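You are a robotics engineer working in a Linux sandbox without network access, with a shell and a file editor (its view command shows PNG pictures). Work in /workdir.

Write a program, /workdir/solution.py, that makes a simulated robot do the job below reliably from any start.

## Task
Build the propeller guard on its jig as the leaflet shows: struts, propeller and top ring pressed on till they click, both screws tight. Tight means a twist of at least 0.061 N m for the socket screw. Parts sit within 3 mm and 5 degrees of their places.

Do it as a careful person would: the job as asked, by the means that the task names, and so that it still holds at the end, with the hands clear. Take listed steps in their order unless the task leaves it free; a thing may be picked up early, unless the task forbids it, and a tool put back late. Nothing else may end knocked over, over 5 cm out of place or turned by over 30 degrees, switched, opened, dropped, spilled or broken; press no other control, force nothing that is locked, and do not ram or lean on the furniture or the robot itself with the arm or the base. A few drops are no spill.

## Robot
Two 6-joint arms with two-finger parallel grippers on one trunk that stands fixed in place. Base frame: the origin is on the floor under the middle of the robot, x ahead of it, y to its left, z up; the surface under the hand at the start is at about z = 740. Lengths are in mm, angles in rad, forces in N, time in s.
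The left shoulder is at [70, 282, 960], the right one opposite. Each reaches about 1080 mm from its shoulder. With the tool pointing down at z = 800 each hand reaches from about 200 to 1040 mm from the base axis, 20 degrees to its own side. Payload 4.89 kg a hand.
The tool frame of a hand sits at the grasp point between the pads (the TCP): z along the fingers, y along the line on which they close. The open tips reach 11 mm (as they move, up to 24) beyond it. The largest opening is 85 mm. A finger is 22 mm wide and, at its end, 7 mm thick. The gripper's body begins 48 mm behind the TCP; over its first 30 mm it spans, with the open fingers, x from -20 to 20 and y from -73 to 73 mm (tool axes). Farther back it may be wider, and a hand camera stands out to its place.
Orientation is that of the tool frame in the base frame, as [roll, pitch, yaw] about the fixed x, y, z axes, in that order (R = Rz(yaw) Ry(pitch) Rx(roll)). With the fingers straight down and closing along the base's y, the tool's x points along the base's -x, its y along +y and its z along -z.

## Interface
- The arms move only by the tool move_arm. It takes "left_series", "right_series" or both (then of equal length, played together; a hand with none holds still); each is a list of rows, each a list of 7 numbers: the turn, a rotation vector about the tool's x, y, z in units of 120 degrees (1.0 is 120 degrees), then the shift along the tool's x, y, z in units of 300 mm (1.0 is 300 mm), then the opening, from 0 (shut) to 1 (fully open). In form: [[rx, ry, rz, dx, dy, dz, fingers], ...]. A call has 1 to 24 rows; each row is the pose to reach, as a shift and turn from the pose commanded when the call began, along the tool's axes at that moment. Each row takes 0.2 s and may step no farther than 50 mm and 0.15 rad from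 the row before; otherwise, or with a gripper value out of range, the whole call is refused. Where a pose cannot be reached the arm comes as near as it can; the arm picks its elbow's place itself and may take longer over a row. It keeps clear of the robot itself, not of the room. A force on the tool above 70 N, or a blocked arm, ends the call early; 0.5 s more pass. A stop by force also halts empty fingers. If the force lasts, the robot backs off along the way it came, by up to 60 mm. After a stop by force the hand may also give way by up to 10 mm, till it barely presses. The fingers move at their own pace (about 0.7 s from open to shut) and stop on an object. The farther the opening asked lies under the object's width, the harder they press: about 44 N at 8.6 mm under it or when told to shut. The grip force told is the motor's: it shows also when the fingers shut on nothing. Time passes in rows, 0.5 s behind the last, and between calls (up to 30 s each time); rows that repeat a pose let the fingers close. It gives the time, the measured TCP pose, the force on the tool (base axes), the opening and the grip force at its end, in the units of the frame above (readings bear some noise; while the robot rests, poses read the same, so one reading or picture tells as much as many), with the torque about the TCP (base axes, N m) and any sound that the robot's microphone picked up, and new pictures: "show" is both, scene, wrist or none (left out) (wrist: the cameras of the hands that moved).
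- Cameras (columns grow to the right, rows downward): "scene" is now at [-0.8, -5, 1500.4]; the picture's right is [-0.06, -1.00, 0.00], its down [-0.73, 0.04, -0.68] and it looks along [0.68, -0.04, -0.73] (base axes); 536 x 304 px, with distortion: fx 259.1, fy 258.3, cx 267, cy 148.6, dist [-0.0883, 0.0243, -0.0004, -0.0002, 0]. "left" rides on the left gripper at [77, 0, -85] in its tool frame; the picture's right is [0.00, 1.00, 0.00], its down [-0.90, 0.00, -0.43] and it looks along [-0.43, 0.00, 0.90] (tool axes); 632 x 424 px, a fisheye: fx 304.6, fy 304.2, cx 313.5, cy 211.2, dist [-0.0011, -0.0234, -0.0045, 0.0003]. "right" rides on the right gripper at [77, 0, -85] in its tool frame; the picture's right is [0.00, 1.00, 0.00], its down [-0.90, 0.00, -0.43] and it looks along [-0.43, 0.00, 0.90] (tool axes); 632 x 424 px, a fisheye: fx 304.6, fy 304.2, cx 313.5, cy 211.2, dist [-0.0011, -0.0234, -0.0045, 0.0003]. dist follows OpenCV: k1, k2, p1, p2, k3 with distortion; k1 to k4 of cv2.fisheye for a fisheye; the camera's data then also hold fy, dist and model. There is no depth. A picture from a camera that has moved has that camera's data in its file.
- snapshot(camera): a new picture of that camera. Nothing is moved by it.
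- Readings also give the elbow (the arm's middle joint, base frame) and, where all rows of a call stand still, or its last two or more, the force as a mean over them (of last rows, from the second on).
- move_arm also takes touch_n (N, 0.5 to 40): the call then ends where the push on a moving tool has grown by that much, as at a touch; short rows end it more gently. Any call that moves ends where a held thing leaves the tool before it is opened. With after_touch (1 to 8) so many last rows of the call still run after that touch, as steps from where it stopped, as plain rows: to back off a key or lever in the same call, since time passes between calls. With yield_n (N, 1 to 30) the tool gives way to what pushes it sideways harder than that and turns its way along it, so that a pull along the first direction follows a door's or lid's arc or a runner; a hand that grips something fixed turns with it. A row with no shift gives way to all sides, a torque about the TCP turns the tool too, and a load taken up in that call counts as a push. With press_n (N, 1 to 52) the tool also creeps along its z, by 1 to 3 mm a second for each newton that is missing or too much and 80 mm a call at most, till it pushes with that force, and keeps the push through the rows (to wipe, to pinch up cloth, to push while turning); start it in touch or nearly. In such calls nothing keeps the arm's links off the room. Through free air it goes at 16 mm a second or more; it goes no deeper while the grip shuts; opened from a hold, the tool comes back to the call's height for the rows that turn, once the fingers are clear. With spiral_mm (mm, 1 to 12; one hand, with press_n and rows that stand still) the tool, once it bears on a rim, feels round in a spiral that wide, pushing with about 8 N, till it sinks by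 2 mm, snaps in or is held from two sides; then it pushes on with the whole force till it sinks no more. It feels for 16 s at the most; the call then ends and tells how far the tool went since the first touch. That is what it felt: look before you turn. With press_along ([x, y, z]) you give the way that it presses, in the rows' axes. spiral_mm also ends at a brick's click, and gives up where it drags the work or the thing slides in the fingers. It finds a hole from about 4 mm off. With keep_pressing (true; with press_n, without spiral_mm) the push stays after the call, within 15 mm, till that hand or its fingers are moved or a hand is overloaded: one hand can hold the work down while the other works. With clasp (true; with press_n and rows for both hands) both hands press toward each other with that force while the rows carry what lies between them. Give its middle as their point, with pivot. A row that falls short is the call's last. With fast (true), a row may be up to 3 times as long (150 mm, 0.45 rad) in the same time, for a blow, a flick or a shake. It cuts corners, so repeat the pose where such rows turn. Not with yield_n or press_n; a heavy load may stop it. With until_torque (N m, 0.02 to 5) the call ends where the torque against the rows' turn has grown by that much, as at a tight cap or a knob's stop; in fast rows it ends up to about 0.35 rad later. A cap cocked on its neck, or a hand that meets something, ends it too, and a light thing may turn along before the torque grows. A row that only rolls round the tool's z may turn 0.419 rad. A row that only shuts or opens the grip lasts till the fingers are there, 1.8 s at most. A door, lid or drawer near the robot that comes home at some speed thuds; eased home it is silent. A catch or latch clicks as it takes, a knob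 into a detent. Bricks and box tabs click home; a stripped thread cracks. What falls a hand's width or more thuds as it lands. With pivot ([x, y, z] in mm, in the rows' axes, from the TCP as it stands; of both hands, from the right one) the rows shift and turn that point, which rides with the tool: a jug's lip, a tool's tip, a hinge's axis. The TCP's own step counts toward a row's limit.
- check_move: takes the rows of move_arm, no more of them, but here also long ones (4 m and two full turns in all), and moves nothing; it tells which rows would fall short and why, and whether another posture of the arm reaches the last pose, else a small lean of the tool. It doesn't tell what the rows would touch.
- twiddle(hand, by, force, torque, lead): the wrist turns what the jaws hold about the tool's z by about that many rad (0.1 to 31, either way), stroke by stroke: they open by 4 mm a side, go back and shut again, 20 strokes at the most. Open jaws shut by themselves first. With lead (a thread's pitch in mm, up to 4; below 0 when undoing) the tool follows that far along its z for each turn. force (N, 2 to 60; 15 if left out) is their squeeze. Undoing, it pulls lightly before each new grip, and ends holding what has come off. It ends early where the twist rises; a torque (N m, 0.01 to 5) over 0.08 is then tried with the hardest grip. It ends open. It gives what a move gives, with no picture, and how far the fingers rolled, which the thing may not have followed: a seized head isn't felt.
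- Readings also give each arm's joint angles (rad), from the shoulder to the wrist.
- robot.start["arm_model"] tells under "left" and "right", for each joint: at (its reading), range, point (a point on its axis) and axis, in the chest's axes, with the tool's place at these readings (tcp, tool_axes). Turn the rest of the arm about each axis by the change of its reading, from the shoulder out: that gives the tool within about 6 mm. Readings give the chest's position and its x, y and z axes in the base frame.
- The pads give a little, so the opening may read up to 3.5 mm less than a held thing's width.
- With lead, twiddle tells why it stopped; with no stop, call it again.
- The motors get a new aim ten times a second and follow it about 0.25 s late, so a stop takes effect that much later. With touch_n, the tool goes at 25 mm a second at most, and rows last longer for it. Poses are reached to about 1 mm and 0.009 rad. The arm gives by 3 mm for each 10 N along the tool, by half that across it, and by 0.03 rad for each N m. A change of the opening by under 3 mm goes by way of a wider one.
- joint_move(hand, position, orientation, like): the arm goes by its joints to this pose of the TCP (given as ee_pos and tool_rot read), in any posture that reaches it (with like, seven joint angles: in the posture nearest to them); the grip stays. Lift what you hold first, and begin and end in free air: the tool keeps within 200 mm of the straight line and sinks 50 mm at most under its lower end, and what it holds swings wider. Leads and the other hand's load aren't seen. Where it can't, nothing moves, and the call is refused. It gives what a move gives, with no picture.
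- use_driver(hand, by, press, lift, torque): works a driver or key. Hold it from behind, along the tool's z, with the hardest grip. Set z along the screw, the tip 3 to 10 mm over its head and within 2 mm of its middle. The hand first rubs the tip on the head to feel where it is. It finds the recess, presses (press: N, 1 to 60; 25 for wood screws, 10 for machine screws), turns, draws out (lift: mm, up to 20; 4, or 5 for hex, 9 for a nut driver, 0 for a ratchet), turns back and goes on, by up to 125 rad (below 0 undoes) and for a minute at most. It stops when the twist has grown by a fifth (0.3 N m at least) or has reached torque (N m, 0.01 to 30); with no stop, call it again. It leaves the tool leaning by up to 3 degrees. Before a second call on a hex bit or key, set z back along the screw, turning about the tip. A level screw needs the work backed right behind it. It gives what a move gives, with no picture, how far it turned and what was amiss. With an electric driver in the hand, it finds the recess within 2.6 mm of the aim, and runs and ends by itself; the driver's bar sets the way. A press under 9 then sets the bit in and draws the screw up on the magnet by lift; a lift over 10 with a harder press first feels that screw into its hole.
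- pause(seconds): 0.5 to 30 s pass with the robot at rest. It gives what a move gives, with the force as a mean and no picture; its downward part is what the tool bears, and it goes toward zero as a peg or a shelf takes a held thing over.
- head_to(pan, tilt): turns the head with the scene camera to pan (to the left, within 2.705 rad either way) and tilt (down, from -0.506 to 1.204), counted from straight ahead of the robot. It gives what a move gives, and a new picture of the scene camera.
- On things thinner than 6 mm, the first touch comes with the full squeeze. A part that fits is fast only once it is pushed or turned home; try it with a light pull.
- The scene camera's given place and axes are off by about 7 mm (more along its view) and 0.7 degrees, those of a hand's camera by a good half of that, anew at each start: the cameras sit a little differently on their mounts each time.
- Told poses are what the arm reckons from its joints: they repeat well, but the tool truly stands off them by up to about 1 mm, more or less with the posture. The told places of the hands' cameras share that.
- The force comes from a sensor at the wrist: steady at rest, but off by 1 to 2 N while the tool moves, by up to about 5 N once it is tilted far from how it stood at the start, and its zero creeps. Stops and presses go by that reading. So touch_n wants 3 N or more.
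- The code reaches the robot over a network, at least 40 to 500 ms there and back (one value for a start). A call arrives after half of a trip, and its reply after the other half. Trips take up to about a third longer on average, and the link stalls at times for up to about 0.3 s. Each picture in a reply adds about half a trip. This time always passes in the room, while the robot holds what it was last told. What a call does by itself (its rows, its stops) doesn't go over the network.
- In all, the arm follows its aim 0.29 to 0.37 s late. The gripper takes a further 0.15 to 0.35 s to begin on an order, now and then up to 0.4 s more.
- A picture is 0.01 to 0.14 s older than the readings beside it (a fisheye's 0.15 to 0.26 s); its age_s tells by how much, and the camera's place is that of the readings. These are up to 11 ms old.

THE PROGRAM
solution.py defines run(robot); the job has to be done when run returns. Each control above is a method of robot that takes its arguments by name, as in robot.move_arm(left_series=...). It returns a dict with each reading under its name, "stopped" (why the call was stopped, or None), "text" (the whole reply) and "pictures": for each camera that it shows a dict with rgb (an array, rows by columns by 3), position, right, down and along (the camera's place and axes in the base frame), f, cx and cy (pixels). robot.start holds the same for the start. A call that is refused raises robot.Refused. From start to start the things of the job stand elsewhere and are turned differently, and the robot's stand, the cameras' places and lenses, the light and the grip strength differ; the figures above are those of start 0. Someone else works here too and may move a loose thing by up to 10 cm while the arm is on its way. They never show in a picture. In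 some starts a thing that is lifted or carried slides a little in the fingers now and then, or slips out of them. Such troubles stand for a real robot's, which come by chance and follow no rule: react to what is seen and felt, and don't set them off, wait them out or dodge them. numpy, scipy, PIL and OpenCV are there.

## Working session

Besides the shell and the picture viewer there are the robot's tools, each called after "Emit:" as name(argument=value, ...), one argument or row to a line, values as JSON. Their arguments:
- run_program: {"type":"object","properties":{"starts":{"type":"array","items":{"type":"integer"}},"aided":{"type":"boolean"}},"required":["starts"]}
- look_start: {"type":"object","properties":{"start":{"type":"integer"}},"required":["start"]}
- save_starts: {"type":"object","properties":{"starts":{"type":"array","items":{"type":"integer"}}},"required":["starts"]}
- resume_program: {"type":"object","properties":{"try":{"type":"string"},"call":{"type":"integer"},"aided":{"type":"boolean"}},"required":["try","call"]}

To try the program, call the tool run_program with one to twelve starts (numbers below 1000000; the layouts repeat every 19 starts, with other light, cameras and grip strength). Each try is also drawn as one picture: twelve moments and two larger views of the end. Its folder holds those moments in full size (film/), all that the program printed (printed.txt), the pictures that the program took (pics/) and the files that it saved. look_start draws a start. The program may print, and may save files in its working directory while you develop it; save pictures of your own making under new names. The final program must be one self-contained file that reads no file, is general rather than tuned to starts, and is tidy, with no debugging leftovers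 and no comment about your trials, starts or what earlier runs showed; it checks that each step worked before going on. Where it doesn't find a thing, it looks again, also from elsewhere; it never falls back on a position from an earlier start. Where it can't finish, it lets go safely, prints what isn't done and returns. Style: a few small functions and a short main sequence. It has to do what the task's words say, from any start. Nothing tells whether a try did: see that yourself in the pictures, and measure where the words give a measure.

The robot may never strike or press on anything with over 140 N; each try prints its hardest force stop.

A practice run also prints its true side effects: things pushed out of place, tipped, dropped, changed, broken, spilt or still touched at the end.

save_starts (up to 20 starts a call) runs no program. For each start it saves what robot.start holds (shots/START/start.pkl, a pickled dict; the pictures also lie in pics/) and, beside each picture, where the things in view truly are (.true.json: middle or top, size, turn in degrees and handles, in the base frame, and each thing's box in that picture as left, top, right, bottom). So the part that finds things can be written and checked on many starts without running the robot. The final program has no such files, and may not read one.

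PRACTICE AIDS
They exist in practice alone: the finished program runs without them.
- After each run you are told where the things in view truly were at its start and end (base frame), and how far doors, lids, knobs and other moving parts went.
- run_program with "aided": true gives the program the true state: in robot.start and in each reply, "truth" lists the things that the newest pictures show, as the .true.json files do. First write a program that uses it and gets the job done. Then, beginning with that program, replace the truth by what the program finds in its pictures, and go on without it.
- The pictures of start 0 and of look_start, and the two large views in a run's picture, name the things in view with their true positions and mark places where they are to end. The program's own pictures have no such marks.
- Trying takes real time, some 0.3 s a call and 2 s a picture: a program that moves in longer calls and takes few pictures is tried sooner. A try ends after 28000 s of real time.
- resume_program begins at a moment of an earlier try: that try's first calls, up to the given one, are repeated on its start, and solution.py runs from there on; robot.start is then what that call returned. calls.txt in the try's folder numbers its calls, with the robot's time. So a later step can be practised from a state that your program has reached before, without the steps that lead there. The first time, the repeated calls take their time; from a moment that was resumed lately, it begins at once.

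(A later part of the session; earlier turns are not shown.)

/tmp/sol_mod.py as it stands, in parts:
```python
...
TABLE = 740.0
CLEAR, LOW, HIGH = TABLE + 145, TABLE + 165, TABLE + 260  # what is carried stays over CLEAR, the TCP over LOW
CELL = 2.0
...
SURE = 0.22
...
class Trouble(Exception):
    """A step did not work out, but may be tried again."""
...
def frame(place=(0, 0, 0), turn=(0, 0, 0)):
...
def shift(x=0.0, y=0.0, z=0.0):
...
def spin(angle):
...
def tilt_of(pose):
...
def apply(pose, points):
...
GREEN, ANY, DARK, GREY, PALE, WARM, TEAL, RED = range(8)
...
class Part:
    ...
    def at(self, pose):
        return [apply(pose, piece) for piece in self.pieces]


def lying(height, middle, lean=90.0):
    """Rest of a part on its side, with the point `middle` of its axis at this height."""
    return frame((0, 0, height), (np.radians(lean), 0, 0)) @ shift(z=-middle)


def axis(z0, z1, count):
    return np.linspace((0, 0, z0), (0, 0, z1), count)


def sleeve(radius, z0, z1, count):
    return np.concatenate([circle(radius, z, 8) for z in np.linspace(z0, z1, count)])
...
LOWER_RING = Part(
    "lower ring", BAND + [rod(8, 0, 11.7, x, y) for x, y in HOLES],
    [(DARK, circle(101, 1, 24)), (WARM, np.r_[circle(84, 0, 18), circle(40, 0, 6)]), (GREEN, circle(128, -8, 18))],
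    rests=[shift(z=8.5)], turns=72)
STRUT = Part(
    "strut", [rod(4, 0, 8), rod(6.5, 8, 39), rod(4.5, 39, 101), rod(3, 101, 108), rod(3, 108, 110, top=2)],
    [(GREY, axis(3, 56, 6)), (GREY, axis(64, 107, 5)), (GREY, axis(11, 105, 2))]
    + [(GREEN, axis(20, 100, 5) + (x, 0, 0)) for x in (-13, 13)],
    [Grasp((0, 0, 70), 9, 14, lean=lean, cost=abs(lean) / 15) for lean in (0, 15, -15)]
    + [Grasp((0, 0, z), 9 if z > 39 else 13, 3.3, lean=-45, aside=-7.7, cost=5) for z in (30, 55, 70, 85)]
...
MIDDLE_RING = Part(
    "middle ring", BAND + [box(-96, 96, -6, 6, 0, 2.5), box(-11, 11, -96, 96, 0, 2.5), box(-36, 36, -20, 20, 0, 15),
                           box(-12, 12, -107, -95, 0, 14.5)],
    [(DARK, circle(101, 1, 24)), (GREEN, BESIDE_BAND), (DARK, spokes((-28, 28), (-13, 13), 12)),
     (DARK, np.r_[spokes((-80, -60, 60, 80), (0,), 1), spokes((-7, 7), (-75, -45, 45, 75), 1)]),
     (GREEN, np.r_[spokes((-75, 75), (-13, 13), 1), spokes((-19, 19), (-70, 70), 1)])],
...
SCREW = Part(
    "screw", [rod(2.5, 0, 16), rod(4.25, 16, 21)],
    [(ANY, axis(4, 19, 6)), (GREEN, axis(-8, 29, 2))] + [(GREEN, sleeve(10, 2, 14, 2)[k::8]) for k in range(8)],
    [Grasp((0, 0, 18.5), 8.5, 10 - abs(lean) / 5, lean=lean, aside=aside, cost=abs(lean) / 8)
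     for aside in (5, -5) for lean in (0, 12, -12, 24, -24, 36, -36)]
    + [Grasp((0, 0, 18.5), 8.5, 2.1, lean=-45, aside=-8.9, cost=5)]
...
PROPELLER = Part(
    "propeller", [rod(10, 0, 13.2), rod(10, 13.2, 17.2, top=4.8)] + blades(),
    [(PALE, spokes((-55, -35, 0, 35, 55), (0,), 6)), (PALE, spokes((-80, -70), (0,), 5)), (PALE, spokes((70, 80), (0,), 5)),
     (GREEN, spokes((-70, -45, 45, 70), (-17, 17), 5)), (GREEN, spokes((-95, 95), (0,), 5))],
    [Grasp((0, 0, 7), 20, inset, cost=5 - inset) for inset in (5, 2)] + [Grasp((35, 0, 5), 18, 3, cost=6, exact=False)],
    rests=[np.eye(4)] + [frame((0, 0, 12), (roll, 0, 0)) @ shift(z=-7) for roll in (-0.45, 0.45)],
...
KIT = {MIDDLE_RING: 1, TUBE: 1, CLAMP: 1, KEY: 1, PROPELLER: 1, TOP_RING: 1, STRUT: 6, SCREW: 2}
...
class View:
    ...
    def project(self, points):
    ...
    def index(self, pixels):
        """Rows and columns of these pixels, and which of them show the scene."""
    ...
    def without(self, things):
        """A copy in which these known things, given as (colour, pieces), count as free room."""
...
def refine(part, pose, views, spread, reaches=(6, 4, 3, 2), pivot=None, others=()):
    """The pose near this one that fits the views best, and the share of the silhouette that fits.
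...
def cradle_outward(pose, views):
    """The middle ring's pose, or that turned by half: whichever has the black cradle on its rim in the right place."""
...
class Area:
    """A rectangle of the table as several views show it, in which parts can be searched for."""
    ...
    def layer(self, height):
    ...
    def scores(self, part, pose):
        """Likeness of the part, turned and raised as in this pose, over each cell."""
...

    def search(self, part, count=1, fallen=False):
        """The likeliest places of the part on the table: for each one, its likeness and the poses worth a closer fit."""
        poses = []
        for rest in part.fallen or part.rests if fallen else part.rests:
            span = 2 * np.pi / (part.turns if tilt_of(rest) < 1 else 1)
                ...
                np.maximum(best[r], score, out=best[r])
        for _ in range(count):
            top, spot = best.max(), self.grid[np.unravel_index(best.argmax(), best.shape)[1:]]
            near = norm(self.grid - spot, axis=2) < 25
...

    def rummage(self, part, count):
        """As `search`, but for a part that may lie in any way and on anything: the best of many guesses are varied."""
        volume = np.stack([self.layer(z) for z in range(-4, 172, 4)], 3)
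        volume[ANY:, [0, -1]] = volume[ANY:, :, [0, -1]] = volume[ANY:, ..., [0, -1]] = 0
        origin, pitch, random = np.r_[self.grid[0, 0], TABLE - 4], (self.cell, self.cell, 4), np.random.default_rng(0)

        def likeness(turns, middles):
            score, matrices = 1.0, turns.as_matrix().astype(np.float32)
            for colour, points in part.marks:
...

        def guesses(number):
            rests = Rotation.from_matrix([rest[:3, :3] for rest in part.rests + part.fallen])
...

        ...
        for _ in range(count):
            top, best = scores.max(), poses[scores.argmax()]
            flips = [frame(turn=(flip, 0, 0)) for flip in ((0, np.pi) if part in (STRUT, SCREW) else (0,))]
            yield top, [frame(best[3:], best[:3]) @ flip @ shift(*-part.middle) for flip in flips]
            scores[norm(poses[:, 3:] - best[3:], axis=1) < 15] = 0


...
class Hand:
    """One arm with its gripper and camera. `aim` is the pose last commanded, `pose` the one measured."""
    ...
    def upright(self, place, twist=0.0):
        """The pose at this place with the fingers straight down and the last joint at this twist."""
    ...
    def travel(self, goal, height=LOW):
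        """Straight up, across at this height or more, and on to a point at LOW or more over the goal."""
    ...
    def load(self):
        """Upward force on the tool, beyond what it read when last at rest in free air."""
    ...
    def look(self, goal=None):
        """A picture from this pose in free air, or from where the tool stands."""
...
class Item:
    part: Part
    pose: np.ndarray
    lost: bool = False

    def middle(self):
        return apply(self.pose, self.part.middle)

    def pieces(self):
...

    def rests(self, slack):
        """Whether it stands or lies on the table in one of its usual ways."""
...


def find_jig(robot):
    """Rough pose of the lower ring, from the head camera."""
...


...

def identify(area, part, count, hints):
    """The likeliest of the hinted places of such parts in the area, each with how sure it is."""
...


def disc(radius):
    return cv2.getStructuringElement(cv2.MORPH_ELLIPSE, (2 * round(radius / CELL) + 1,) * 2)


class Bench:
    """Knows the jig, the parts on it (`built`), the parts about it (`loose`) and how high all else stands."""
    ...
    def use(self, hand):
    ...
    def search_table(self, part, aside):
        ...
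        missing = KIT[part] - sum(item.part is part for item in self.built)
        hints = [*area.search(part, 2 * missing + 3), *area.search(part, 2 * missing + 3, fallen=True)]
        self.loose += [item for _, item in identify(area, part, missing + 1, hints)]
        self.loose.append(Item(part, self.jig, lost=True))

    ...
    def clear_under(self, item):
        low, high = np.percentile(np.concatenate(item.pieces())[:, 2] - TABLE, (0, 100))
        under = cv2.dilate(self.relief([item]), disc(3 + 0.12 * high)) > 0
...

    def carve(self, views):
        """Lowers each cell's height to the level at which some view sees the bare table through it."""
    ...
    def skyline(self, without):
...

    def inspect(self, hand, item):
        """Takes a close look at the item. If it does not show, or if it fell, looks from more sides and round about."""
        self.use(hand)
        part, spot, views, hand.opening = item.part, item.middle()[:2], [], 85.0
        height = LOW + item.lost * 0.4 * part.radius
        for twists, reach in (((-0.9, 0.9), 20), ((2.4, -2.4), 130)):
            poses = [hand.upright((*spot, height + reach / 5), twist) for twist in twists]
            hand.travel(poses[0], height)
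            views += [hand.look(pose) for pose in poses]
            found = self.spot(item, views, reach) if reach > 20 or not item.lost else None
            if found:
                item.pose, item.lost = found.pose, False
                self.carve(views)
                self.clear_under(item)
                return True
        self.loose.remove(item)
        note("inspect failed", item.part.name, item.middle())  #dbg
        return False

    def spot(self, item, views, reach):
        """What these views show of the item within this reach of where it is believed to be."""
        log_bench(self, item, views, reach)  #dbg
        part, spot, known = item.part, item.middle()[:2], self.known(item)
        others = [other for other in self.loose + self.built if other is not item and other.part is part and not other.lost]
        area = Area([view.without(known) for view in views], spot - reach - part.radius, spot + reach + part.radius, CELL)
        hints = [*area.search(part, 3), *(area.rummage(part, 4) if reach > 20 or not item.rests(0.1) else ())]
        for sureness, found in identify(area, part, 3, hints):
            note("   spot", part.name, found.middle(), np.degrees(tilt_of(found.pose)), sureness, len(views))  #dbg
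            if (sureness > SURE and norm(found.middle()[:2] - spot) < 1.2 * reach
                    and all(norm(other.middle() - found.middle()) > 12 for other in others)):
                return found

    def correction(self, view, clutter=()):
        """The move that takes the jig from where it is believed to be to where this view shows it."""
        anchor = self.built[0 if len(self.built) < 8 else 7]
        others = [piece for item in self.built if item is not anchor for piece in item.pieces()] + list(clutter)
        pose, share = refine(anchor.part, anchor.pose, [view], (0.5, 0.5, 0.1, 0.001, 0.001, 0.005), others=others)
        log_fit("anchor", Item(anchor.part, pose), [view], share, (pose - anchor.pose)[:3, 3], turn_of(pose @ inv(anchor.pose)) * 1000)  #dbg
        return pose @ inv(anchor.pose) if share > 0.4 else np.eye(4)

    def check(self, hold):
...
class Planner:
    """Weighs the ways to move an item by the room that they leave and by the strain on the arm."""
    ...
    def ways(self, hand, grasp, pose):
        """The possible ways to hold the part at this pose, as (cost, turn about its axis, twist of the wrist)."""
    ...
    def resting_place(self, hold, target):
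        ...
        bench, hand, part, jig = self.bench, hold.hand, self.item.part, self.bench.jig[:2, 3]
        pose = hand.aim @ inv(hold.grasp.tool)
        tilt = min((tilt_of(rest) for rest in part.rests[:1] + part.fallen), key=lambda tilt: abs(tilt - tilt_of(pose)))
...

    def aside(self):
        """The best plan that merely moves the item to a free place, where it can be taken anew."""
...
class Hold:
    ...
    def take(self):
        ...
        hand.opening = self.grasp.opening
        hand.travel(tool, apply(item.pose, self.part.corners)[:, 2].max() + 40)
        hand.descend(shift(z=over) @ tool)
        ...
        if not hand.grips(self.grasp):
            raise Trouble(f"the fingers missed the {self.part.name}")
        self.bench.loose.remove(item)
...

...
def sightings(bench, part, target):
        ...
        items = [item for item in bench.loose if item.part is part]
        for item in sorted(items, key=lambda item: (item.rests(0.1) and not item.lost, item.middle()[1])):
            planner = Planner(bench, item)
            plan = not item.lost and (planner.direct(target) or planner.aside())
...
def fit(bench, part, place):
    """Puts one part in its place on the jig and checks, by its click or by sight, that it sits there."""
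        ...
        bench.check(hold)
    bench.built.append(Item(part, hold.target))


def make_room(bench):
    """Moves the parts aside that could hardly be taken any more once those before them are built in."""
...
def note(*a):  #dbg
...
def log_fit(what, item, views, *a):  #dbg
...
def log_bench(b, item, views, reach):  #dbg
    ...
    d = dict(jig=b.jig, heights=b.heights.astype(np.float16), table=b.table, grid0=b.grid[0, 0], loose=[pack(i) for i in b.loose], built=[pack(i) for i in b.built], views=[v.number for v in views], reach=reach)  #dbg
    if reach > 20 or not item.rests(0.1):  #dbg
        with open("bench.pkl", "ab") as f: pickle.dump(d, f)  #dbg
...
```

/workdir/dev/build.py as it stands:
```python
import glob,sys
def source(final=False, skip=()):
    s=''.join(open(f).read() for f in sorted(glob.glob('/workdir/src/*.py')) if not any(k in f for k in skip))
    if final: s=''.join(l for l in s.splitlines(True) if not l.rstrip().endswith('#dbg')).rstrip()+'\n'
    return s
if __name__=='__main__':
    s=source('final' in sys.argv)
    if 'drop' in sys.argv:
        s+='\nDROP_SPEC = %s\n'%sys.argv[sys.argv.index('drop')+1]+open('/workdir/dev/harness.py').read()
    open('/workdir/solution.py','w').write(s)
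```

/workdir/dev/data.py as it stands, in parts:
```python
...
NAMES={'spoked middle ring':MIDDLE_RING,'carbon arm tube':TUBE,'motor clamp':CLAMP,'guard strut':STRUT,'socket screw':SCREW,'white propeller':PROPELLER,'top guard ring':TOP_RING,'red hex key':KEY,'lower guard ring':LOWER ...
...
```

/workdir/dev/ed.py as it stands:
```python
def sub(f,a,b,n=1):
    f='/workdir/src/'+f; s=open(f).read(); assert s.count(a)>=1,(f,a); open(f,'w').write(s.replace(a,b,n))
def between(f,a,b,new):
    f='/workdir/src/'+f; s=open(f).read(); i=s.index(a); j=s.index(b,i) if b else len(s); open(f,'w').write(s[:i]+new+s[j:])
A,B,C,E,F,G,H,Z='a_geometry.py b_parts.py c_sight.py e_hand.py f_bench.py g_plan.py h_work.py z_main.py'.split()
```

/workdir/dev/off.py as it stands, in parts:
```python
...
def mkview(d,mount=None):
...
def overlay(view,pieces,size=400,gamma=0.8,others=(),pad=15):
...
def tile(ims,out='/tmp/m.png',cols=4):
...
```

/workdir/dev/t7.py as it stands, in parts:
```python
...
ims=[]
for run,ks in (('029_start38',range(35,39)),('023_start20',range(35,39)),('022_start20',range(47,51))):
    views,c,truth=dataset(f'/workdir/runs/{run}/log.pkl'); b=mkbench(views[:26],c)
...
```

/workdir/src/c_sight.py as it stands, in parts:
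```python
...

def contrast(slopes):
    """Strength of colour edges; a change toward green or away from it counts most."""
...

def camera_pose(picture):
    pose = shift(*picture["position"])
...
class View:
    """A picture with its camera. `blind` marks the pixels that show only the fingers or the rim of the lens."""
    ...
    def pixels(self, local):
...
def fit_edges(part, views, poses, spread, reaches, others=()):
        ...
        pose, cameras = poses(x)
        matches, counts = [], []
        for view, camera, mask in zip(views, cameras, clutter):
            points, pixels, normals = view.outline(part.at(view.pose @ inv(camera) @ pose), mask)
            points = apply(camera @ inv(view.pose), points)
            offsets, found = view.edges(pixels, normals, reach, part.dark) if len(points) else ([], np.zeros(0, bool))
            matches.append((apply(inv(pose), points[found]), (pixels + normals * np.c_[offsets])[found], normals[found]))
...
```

```bash
cd /workdir/dev && cat > /tmp/e6.py <<'EOF'
from ed import *
sub(B,'''        return [apply(pose, piece) for piece in self.pieces]
''','''        return [apply(pose, piece) for piece in self.pieces]

    def span(self, pose):
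        """Heights of the lowest and the highest point over the table."""
        return np.percentile(apply(pose, self.corners)[:, 2] - TABLE, (0, 100))

    def laid(self, pose, height=0.0):
        """The pose, tipped to the nearest way of resting and set down at this height over the table."""
        tilt = min((tilt_of(rest) for rest in self.rests[:1] + self.fallen), key=lambda tilt: abs(tilt - tilt_of(pose)))
        across, middle = np.cross((0, 0, 1), pose[:3, 2]), apply(pose, self.middle)
        pose = frame(middle, across * (tilt - tilt_of(pose)) / max(norm(across), 1e-6)) @ shift(*-middle) @ pose
        return shift(z=height - self.span(pose)[0]) @ pose
''')
between(F,'    def rests(self, slack)','def find_jig','''    def rests(self, ways, slack=0.1):
        """Whether it stands or lies on the table in one of these ways."""
        return any(abs(tilt_of(self.pose) - tilt_of(way)) + abs((self.pose - way)[2, 3] - TABLE) / 50 < slack for way in ways)


''')
sub(F,'    lost: bool = False\n','    lost: bool = False\n    tries: int = 0\n')
between(F,'def identify(area','def disc(','''def variants(part, pose):
    """The poses that a hint may stand for, each with the doubt in its lean and a bonus for being likely."""
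    if Item(part, pose).rests(part.rests, 1e-6):
        return [(pose, part.wobble, 0)]
    poses = [pose, pose @ frame(2 * part.middle, (np.pi, 0, 0))][:1 + (part in (STRUT, SCREW))]
    return [variant for pose in poses for variant in ((pose, 0.15, 0), (part.laid(pose), 0.01, 0.1), (part.laid(pose, 8), 0.01, 0.05))]


def identify(area, part, count, hints):
    """The likeliest of the hinted places of such parts in the area, each with how sure it is."""
    found = []
    for score, pose in ((score, pose) for score, poses in hints if score > 0.25 for pose in poses):
        middle, fits = apply(pose, [part.middle]), []
        views = sorted((view for view in area.views if view.index(view.project(middle))[2][0]),
                       key=lambda view: norm(view.pose[:3, 3] - middle))[:4]
        for (start, wobble, bonus), reaches in product(variants(part, pose) if views else (),
                                                       [(6, 4, 3, 2), (12, 8, 5, 3, 2)][:1 + (score > 0.6)]):
            pose, share = refine(part, start, views, (3, 3, 30 * wobble, wobble, wobble, 0.1), reaches)
            fits += [(share + bonus, share, pose)] * bool(part.span(pose)[0] > -2.5)
        if fits:
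            _, share, pose = max(fits, key=lambda fit: fit[0])
            found.append((score ** 2 * share, Item(part, cradle_outward(pose, area.views) if part is MIDDLE_RING else pose)))
            log_fit("identify", found[-1][1], views, score, share)  #dbg
    found.sort(key=lambda pair: -pair[0])
    return [(sureness, item) for k, (sureness, item) in enumerate(found)
            if all(norm(item.middle() - better.middle()) > 20 for _, better in found[:k])][:count]


''')
between(F,'    def inspect(self','    def correction','''    def inspect(self, hand, item):
        """Takes a close look at the item. If it does not show, or if it fell, looks from more sides and round about."""
        self.use(hand)
        part, spot, views, hand.opening = item.part, item.middle()[:2], [], 85.0
        plain = not item.lost and item.rests(part.rests + part.fallen, 0.3 if part is PROPELLER else 0.1)
        height = LOW + 0.4 * part.radius * (not plain)
        for twists, reach in (((-0.9, 0.9), 20), ((2.4, -2.4), 130)):
            poses = [hand.upright((*spot, height + reach / 5), twist) for twist in twists]
            hand.travel(poses[0], height)
            views += [hand.look(pose) for pose in poses]
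            found = (plain or reach > 20) and self.spot(item, views, reach)
            if found:
                item.pose, item.lost = found.pose, False
                self.carve(views)
                if item.rests(part.rests):
                    self.clear_under(item)
                return True
        self.loose.remove(item)
        note("inspect failed", item.part.name, item.middle())  #dbg
        return False

    def spot(self, item, views, reach):
        """What these views show of the item within this reach of where it is believed to be."""
        log_bench(self, item, views, reach)  #dbg
        part, spot, known = item.part, item.middle()[:2], self.known(item)
        others = [other for other in self.loose + self.built if other is not item and other.part is part and not other.lost]
        area = Area([view.without(known) for view in views], spot - reach - part.radius, spot + reach + part.radius, CELL)
        hints = list(area.search(part, 3, part.fallen if reach == 20 and item.rests(part.fallen) else part.rests))
        if reach > 20:
            hints += area.rummage(part, 4, self.within(area, self.heights), self.within(area, self.skyline(item)))
        for sureness, found in identify(area, part, 3, hints):
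            note("   spot", part.name, found.middle(), np.degrees(tilt_of(found.pose)), sureness, len(views))  #dbg
            if (sureness > SURE and norm(found.middle()[:2] - spot) < 1.2 * reach
                    and all(norm(other.middle() - found.middle()) > 12 for other in others)):
                return found

    def within(self, area, heights):
        return heights[tuple(self.cells(area.grid.reshape(-1, 2)).T)].reshape(area.grid.shape[:2])

''')
sub(F,'''        hints = [*area.search(part, 2 * missing + 3), *area.search(part, 2 * missing + 3, fallen=True)]
        self.loose += [item for _, item in identify(area, part, missing + 1, hints)]
''','''        hints = [*area.search(part, 2 * missing + 3, part.rests),
                 *area.search(part, 2 * missing + 3, part.fallen, self.within(area, self.skyline(None)) > 2)]
        self.loose += [item for sureness, item in identify(area, part, missing + 1, hints) if sureness > 0.05]
''')
sub(F,'''        low, high = np.percentile(np.concatenate(item.pieces())[:, 2] - TABLE, (0, 100))''','''        low, high = item.part.span(item.pose)''')
sub(C,'''    def search(self, part, count=1, fallen=False):
        """The likeliest places of the part on the table: for each one, its likeness and the poses worth a closer fit."""
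        poses = []
        for rest in part.fallen or part.rests if fallen else part.rests:''','''    def search(self, part, count=1, rests=None, taken=False):
        """The likeliest places of the part on the table, but for the cells that are taken: for each one, its likeness
        and the poses worth a closer fit."""
        poses = []
        for rest in rests or part.rests:''')
sub(C,'''        for _ in range(count):
            top, spot = best.max()''','''        best *= np.logical_not(taken)
        for _ in range(count):
            top, spot = best.max()''')
sub(C,'''    def rummage(self, part, count):
        """As `search`, but for a part that may lie in any way and on anything: the best of many guesses are varied."""
        volume = np.stack([self.layer(z) for z in range(-4, 172, 4)], 3)
        volume[ANY:, [0, -1]] = volume[ANY:, :, [0, -1]] = volume[ANY:, ..., [0, -1]] = 0
''','''    def rummage(self, part, count, solid, skyline):
        """As `search`, but for a part that may lie in any way and on anything: the best of many guesses are varied.
        It cannot be under the heights `solid`, nor float over the skyline."""
        levels = np.arange(-4, 172, 4)
        volume = np.stack([self.layer(z) for z in levels], 3)
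        volume[ANY:] *= np.where(levels < solid[..., None] - 2, 0.2, 1).astype(np.float32)
        volume[ANY:, [0, -1]] = volume[ANY:, :, [0, -1]] = volume[ANY:, ..., [0, -1]] = 0
        borne = (levels < cv2.dilate(skyline, np.ones((13, 13)))[..., None] + 18).ravel()
''')
between(C,'            score, matrices = 1.0','        def guesses','''            score, lies, matrices = 1.0, False, turns.as_matrix().astype(np.float32)
            for colour, points in part.marks:
                spots = matrices @ np.float32(points - part.middle).T + (middles - origin)[..., None]
                cells = np.rint(spots.T / pitch[:, None]).astype(np.int32).swapaxes(0, 1)
                cells = np.ravel_multi_index(tuple(cells), volume.shape[1:], mode="clip")
                score = score * (0.02 + 0.98 * volume[colour].ravel()[cells].mean(0))
                lies = lies | (borne[cells].any(0) & (colour != GREEN))
            return score ** (1 / 3) * np.where(lies, 1, 0.5)

''')
sub(C,'(self.cell, self.cell, 4), np.random','np.r_[self.cell, self.cell, 4], np.random')
sub(C,'''            top, best = scores.max(), poses[scores.argmax()]
            flips = [frame(turn=(flip, 0, 0)) for flip in ((0, np.pi) if part in (STRUT, SCREW) else (0,))]
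            yield top, [frame(best[3:], best[:3]) @ flip @ shift(*-part.middle) for flip in flips]
''','''            best = poses[scores.argmax()]
            yield scores.max(), [frame(best[3:], best[:3]) @ shift(*-part.middle)]
''')
between(G,'        pose = hand.aim @ inv(hold.grasp.tool)','        free = ','''        level = part.laid(hand.aim @ inv(hold.grasp.tool)) @ hold.grasp.tool @ hold.inside
        level = shift(*-apply(level, part.middle)[:2], -part.span(level)[0]) @ level
''')
sub(H,'''key=lambda item: (item.rests(0.1) and not item.lost, item.middle()[1])):
''','''key=lambda item: (item.tries, not item.lost, item.rests(part.rests), item.middle()[1])):
            item.tries += 1
''')
sub(H,'''            raise Trouble(f"the fingers missed''','''            self.grasp.cost += 1
            raise Trouble(f"the fingers missed''')
sub(H,'''    bench.built.append(Item(part, hold.target))
''','''    bench.built.append(Item(part, hold.target))
    if sum(item.part is part for item in bench.built) == KIT[part]:
        bench.loose = [item for item in bench.loose if item.part is not part]
''')
sub(H,"apply(item.pose, self.part.corners)[:, 2].max() + 40","TABLE + self.part.span(item.pose)[1] + 40")
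sub('y_debug.py','if reach > 20 or not item.rests(0.1):','if reach > 20 or not item.rests(item.part.rests):')
EOF
python - < /tmp/e6.py && cat > t8.py <<'EOF'
"""replays Bench.spot from bench.pkl: python t8.py run [max] [index...]"""
from data import *
import sol_mod as S, os, sys
os.chdir('/tmp')
P={p.name:p for p in [*KIT,LOWER_RING]}
def restore(d):
    b=Bench.__new__(Bench); b.hands=[]
    for n in ('left','right'):
        h=Hand.__new__(Hand); h.name=n; h.side=1 if n=='left' else -1; h.shoulder=np.array([60.,420*h.side,960]); h.parked=True; b.hands.append(h)
    b.jig=d['jig']; b.heights=d['heights'].astype(np.float32); b.table=d['table']
    b.grid=d['grid0']+2.0*np.indices(b.heights.shape).transpose(1,2,0)
    b.loose=[Item(P[n],p,l) for n,p,l,_ in d['loose']]; b.built=[Item(P[n],p,l) for n,p,l,_ in d['built']]
    return b,[i for i,r in zip(b.loose,d['loose']) if r[3]][0]
if __name__=='__main__':
    S.note=lambda *a: a[0]!='cradle' and print(*[np.round(x,2) if isinstance(x,(float,np.floating)) else x for x in a]); S.log_bench=lambda *a:None; S.log_fit=lambda *a:None
    run=sys.argv[1]; L=load(f'/workdir/runs/{run}/log.pkl'); want=[int(a) for a in sys.argv[2:]]; ims=[]
    for d in load(f'/workdir/runs/{run}/bench.pkl'):
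        if want and d['views'][-1]+1 not in want: continue
        b,item=restore(d); vs=[mkview(L[k]) for k in d['views']]; t=time.time()
        print('==',d['views'][-1]+1,item.part.name,item.middle().round(),d['reach']); f=b.spot(item,vs,d['reach'])
        if f:
            T=min((t for v in vs for t in v.d['truth'] if NAMES.get(t['name']) is item.part),key=lambda t:norm(f.middle()-t['centre']),default=None)
            print('   true',T and (T['centre'],T['tilt']),'t %.1f'%(time.time()-t)); ims+=[overlay(v,f.pieces(),250) for v in vs[:4:2]]
            item.pose,item.lost=f.pose,False; b.carve(vs); p=Planner(b,item).aside(); print('   aside',p and (round(p.cost,1),p.grasp.point,p.grasp.lean))
    if ims: tile(ims[:24],cols=6)
EOF
python t8.py 030_start21 33 36 42 51 83 86 108 114 122 154 195 256
```

```text
== 33 strut [443.  33. 940.] 130
   spot strut [497.11  47.48 754.26] 102.03 0.67 4
   true ([497.0, 48.0, 753.0], 101) t 6.0
   aside (np.float64(1.8), (0, 0, 52), -90)
== 36 strut [ 463. -330.  746.] 20
   spot strut [ 460.43 -327.69  745.91] 91.53 0.37 2
   true ([463.0, -330.0, 746.0], 92) t 1.0
   aside (np.float64(1.2), (0, 0, 52), 90)
== 42 strut [ 465. -328.  737.] 20
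== 51 strut [509. -77. 940.] 130
   spot strut [ 502.76 -115.69  754.75] 81.57 0.55 4
   true ([502.0, -115.0, 753.0], 81) t 6.0
   aside (np.float64(7.9), (0, 0, 30), -45)
== 83 strut [ 512. -149.  940.] 130
   spot strut [ 485.09 -120.04  756.76] 105.51 0.48 4
   true ([484.0, -120.0, 757.0], 105) t 5.7
   aside (np.float64(3.1), (0, 0, 52), 90)
== 86 strut [ 644. -530.  748.] 20
   spot strut [ 644.69 -530.72  745.98] 91.46 0.33 2
   true ([645.0, -530.0, 746.0], 92) t 0.7
   aside (np.float64(1.3), (0, 0, 52), -90)
== 108 strut [ 434. -333.  745.] 130
   spot strut [ 387.11 -160.3   746.08] 91.56 0.04 4
   spot strut [ 375.55 -152.93  794.99] 0.1 0.03 4
== 114 strut [ 613. -150.  804.] 130
   spot strut [ 500.73 -114.06  754.1 ] 81.44 0.59 4
   true ([500.0, -115.0, 753.0], 81) t 5.4
   aside (np.float64(7.9), (0, 0, 52), 120)
== 122 strut [ 429. -139.  750.] 130
   spot strut [ 446.42 -137.76  745.82] 91.64 0.15 4
   spot strut [381.99  31.04 804.51] 156.63 0.04 4
   spot strut [447.19 -30.68 745.96] 91.51 0.04 4
== 154 strut [543.  70. 745.] 20
   spot strut [540.11  71.23 746.  ] 91.16 0.38 2
   true ([541.0, 70.0, 746.0], 92) t 0.8
   aside (np.float64(1.2), (0, 0, 52), 90)
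== 195 strut [664. -63. 940.] 130
   spot strut [610.77 -75.77 758.56] 97.94 0.44 4
   true ([611.0, -77.0, 758.0], 97) t 5.0
   aside (np.float64(2.5), (0, 0, 52), 90)
== 256 middle ring [620.  94. 892.] 130
   spot middle ring [620.23 134.16 748.02] 0.08 0.91 4
   true ([620.0, 134.0, 751.0], 0) t 7.2
   aside (np.float64(1.0), (0, 0, 9), 0)
```

View /tmp/m.png

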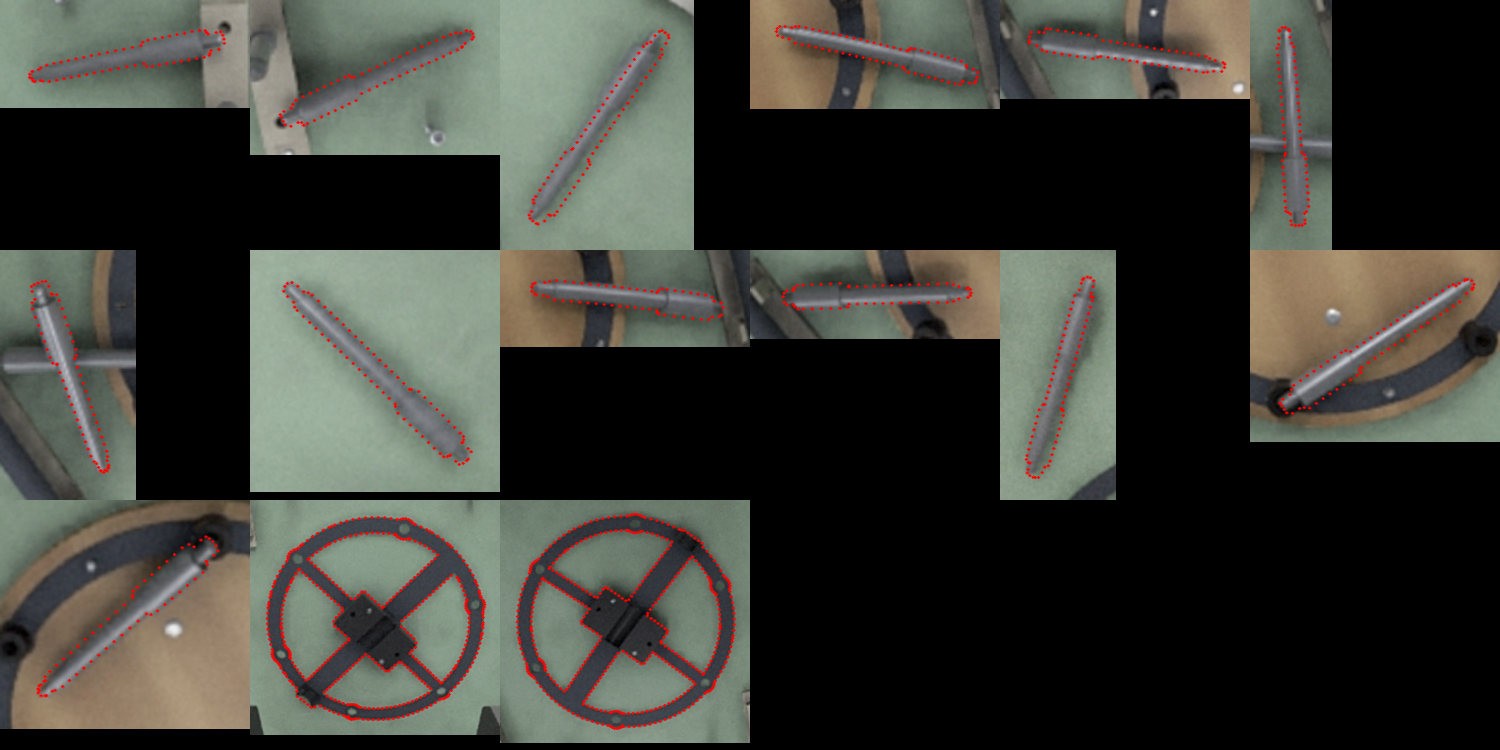

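```bash
cd /workdir/dev && cat > t9.py <<'EOF'
from t8 import *
import types
cases=[]
for run,groups in (('030_start21',[(34,35),(40,41),(84,85),(152,153),(186,187),(241,242),(29,30),(31,32),(49,50),(81,82),(193,194)]),('029_start38',[(35,36)]),('023_start20',[(35,36)]),('022_start20',[(47,48)])):
    L=load(f'/workdir/runs/{run}/log.pkl')
    for g in groups:
        vs=[mkview(L[k]) for k in g]; T=[t for t in vs[0].d['truth'] if 'strut' in t['name'] and t['tilt']>60]
        t=min(T,key=lambda t:norm(t['centre'][:2]-vs[0].tool[:2,3])); cases.append((g,vs,t))
def edges_factory(mode):
    def edges(self, pixels, normals, reach, dark):
        steps = np.arange(-reach - 1, reach + 1.01, 0.5)
        spots = (pixels[:, None] + normals[:, None] * steps[:, None]).astype(np.float32)
        profile = cv2.remap(self.image, spots[..., 0], spots[..., 1], cv2.INTER_LINEAR, borderMode=cv2.BORDER_REPLICATE)
        slope, steps = profile[:, 2:] - profile[:, :-2], steps[2:-2]
        mid=profile[:,1:-1]+8; unit=mid/norm(mid,axis=-1,keepdims=True); along=(slope*unit).sum(-1); hue=norm(slope-along[...,None]*unit,axis=-1)
        slope = contrast(slope) if mode is None else mode[0]*np.abs(along)+mode[1]*hue
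        before, here, after = slope[:, :-2], slope[:, 1:-1], slope[:, 2:]
        peaks = (here >= before) & (here >= after) & (here > 3 + 1.5 * self.grain)
        strength = np.where(peaks, here * np.exp(-(steps / reach) ** 2 / 2), 0)
        best = np.arange(len(pixels)), strength.argmax(1)
        fine = (before - after)[best] / np.minimum((before - 2 * here + after)[best], -1e-6)
        return steps[best[1]] + 0.25 * np.clip(fine, -1, 1), strength[best] > 0
    return edges
for mode in (None,(0.6,4),(0.3,5),(0.1,6)):
    View.edges=edges_factory(mode); out=[]
    for g,vs,t in cases:
        res=[]
        for flip in (0,np.pi):
            best=[]
            for off in (0,np.pi/2):
                p=shift(*t['centre'])@spin(np.radians(t['yaw'])+off+flip)@frame(turn=(np.radians(t['tilt'] if not flip else 180-t['tilt']),0,0))@shift(z=-55)
                q,s=refine(STRUT,shift(1.5,-1.5)@p,vs,(3,3,0.3,0.01,0.01,0.1)); best.append((s,norm((apply(q,STRUT.middle)-t['centre'])[:2])))
            res.append(max(best))
        out.append('%.2f/%.2f(%.1f)'%(res[0][0],res[1][0],max(res)[1]))
    print(mode,' '.join(out))
EOF
python t9.py
```

```text
None 0.51/0.70(0.3) 0.45/0.63(0.4) 0.77/0.41(1.0) 0.55/0.54(1.3) 0.38/0.58(0.5) 0.79/0.41(0.9) 0.29/0.31(2.5) 0.37/0.39(3.1) 0.30/0.35(1.4) 0.33/0.34(1.1) 0.38/0.30(1.8) 0.43/0.40(2.3) 0.39/0.39(1.8) 0.67/0.57(0.6)
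(0.6, 4) 0.35/0.64(0.2) 0.42/0.66(0.3) 0.76/0.48(1.2) 0.58/0.57(1.2) 0.43/0.61(0.4) 0.78/0.41(0.7) 0.28/0.29(1.9) 0.36/0.31(1.3) 0.26/0.29(2.3) 0.27/0.32(1.8) 0.53/0.44(0.7) 0.40/0.58(0.9) 0.36/0.72(0.7) 0.70/0.56(0.6)
(0.3, 5) 0.33/0.56(0.1) 0.33/0.57(0.1) 0.70/0.40(0.9) 0.47/0.57(0.6) 0.39/0.55(0.2) 0.69/0.38(0.5) 0.25/0.29(2.2) 0.34/0.38(2.5) 0.69/0.38(0.9) 0.28/0.26(4.8) 0.72/0.32(0.5) 0.40/0.64(0.7) 0.39/0.83(0.7) 0.70/0.46(0.5)
(0.1, 6) 0.32/0.54(0.2) 0.32/0.53(0.1) 0.55/0.37(0.8) 0.36/0.58(0.5) 0.33/0.60(0.2) 0.61/0.33(0.2) 0.26/0.35(2.0) 0.31/0.30(1.5) 0.68/0.46(1.0) 0.49/0.24(4.3) 0.77/0.41(0.6) 0.41/0.63(0.4) 0.34/0.84(0.7) 0.74/0.45(0.4)
```

```bash
cd /workdir/dev && cat > /tmp/e7.py <<'EOF'
from ed import *
between(C,'def contrast(slopes):','def camera_pose','''def contrast(slopes, _=None):
    """Strength of colour edges; a change toward green or away from it counts most."""
    return norm(slopes, axis=-1) + 2 * np.abs(slopes @ (-0.5, 1, -0.5))


def brightening(slopes, _):
    return slopes @ (0.6, 0.6, 0.3)


def hue_change(slopes, colours):
    """Strength of colour edges that hardly heeds shadows."""
    along = (colours + 8) / norm(colours + 8, axis=-1, keepdims=True)
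    light = (slopes * along).sum(-1, keepdims=True)
    return 0.2 * np.abs(light[..., 0]) + 6 * norm(slopes - light * along, axis=-1)


''')
sub(C,'def edges(self, pixels, normals, reach, dark):','def edges(self, pixels, normals, reach, measure):')
sub(C,'''        slope, steps = profile[:, 2:] - profile[:, :-2], steps[2:-2]
        slope = slope @ (0.6, 0.6, 0.3) if dark else contrast(slope)
''','''        slope, steps = measure(profile[:, 2:] - profile[:, :-2], profile[:, 1:-1]), steps[2:-2]
''')
sub(C,'''        matches, counts = [], []
''','''        matches, counts = [], []
        measure = brightening if part.dark else hue_change if part.fallen and tilt_of(pose) > 1 else contrast
''')
sub(C,'reach, part.dark)','reach, measure)')
EOF
python - < /tmp/e7.py && python t8.py 030_start21 33 36 51 83 86 108 114 122 154 188 195 && python build.py drop '{"steps": {3:0.5, 6:0.75, 7:0.7, 8:0.1, 9:0.15, 10:-0.1, 11:0.3, "key":-0.05, 12:0.1, 13:0.1}, "skip_tighten": True}'
```

```text
== 33 strut [443.  33. 940.] 130
   spot strut [497.01  47.18 754.98] 103.29 0.74 4
   true ([497.0, 48.0, 753.0], 101) t 5.6
   aside (np.float64(1.9), (0, 0, 52), -90)
== 36 strut [ 463. -330.  746.] 20
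   spot strut [ 462.62 -330.03  745.97] 93.14 0.61 2
   true ([463.0, -330.0, 746.0], 92) t 1.0
   aside (np.float64(1.3), (0, 0, 52), -90)
== 51 strut [509. -77. 940.] 130
   spot strut [ 501.7  -115.71  753.81] 79.67 0.62 4
   true ([502.0, -115.0, 753.0], 81) t 5.7
   aside (np.float64(8.8), (0, 0, 30), -45)
== 83 strut [ 512. -149.  940.] 130
   spot strut [ 499.8  -114.35  752.74] 79.2 0.55 4
   true ([500.0, -115.0, 753.0], 81) t 5.8
   aside (np.float64(8.8), (0, 0, 30), -45)
== 86 strut [ 644. -530.  748.] 20
   spot strut [ 645.12 -530.88  743.69] 91.68 0.36 2
   true ([645.0, -530.0, 746.0], 92) t 0.8
   aside None
== 108 strut [ 434. -333.  745.] 130
   spot strut [ 391.04 -160.95  805.73] 28.2 0.07 4
   spot strut [ 375.55 -152.93  794.99] 0.1 0.03 4
   spot strut [ 404.25 -160.96  746.03] 91.51 0.01 4
== 114 strut [ 613. -150.  804.] 130
   spot strut [ 499.58 -114.16  752.71] 79.57 0.74 4
   true ([500.0, -115.0, 753.0], 81) t 5.4
   aside (np.float64(8.8), (0, 0, 30), -45)
== 122 strut [ 429. -139.  750.] 130
   spot strut [ 446.19 -114.07  745.89] 91.31 0.14 4
   spot strut [ 446.15 -136.92  745.9 ] 91.46 0.13 4
   spot strut [446.8  -30.91 746.07] 91.65 0.04 4
== 154 strut [543.  70. 745.] 20
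   spot strut [541.    70.62 745.96] 91.58 0.42 2
   true ([541.0, 70.0, 746.0], 92) t 0.8
   aside (np.float64(1.2), (0, 0, 52), -90)
== 188 strut [533.  72. 743.] 20
   spot strut [540.44  69.76 745.97] 91.71 0.42 2
   true ([541.0, 70.0, 746.0], 92) t 1.0
   aside (np.float64(1.2), (0, 0, 52), -90)
== 195 strut [664. -63. 940.] 130
   spot strut [611.18 -76.54 757.55] 97.67 0.57 4
   true ([611.0, -77.0, 758.0], 97) t 5.1
   aside (np.float64(2.5), (0, 0, 52), 90)
```

Emit:
run_program(
  starts=[26],
  aided=true,
)

```text
start 26: the program ran to its end; ended at 2472 s after 859 calls; force stops 0; side effects: none; picture: runs/031_start26/film.png
truly, at the start (base frame, mm): spoked middle ring middle [643.0, 155.0, 751.0], turned -97.0 degrees; carbon arm tube middle [451.0, 74.0, 750.0], turned 87.0 degrees; motor clamp middle [503.0, -319.0, 761.0], turned -17.0 degrees; guard strut middle [493.0, 308.0, 802.0], turned -90.0 degrees; guard strut middle [493.0, 262.0, 802.0], turned -90.0 degrees; guard strut middle [493.0, 217.0, 802.0], turned -90.0 degrees; guard strut middle [493.0, 172.0, 802.0], turned -90.0 degrees; guard strut middle [493.0, 127.0, 802.0], turned -90.0 degrees; guard strut middle [493.0, 82.0, 802.0], turned -90.0 degrees; socket screw middle [835.0, 4.0, 750.0], turned 102.0 degrees; socket screw middle [731.0, -277.0, 750.0], turned 18.0 degrees; white propeller middle [606.0, -383.0, 751.0], turned 109.0 degrees; top guard ring middle [676.0, -438.0, 747.0], turned -85.0 degrees; red hex key middle [785.0, -272.0, 797.0], turned -90.0 degrees; lower guard ring middle [663.0, -100.0, 754.0], turned -90.0 degrees; leaflet middle [977.0, -57.0, 873.0], turned -85.0 degrees
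truly, at the end (base frame, mm): spoked middle ring middle [663.0, -101.0, 802.0], turned -90.0 degrees; carbon arm tube middle [663.0, -167.0, 805.0], turned -90.0 degrees; motor clamp middle [663.0, -101.0, 827.0], turned 90.0 degrees; guard strut middle [613.0, -13.0, 807.0], turned 165.0 degrees; guard strut middle [714.0, -13.0, 807.0], turned -115.0 degrees; guard strut middle [562.0, -100.0, 807.0], turned -120.0 degrees; guard strut middle [764.0, -100.0, 807.0], turned -109.0 degrees; guard strut middle [613.0, -188.0, 807.0], turned -119.0 degrees; guard strut middle [714.0, -188.0, 807.0], turned -120.0 degrees; socket screw middle [692.0, -101.0, 815.0], turned 122.0 degrees; socket screw middle [765.0, -222.0, 743.0], turned 19.0 degrees; white propeller middle [663.0, -101.0, 848.0], turned 90.0 degrees; top guard ring middle [663.0, -100.0, 859.0], turned -30.0 degrees
Trying again: dropped on purpose
Trying again: dropped on purpose
Trying again: the strut does not go in
Trying again: dropped on purpose
Trying again: dropped on purpose
Trying again: dropped on purpose
Trying again: dropped on purpose
FAILED 11 Hopeless('no screw can be found and taken')
Trying again: dropped on purpose
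FAILED 12 Hopeless('no hex key can be found and taken')
Trying again: the fingers missed the propeller
Trying again: dropped on purpose
Trying again: the fingers missed the propeller
Trying again: the fingers missed the propeller
Trying again: dropped on purpose
```

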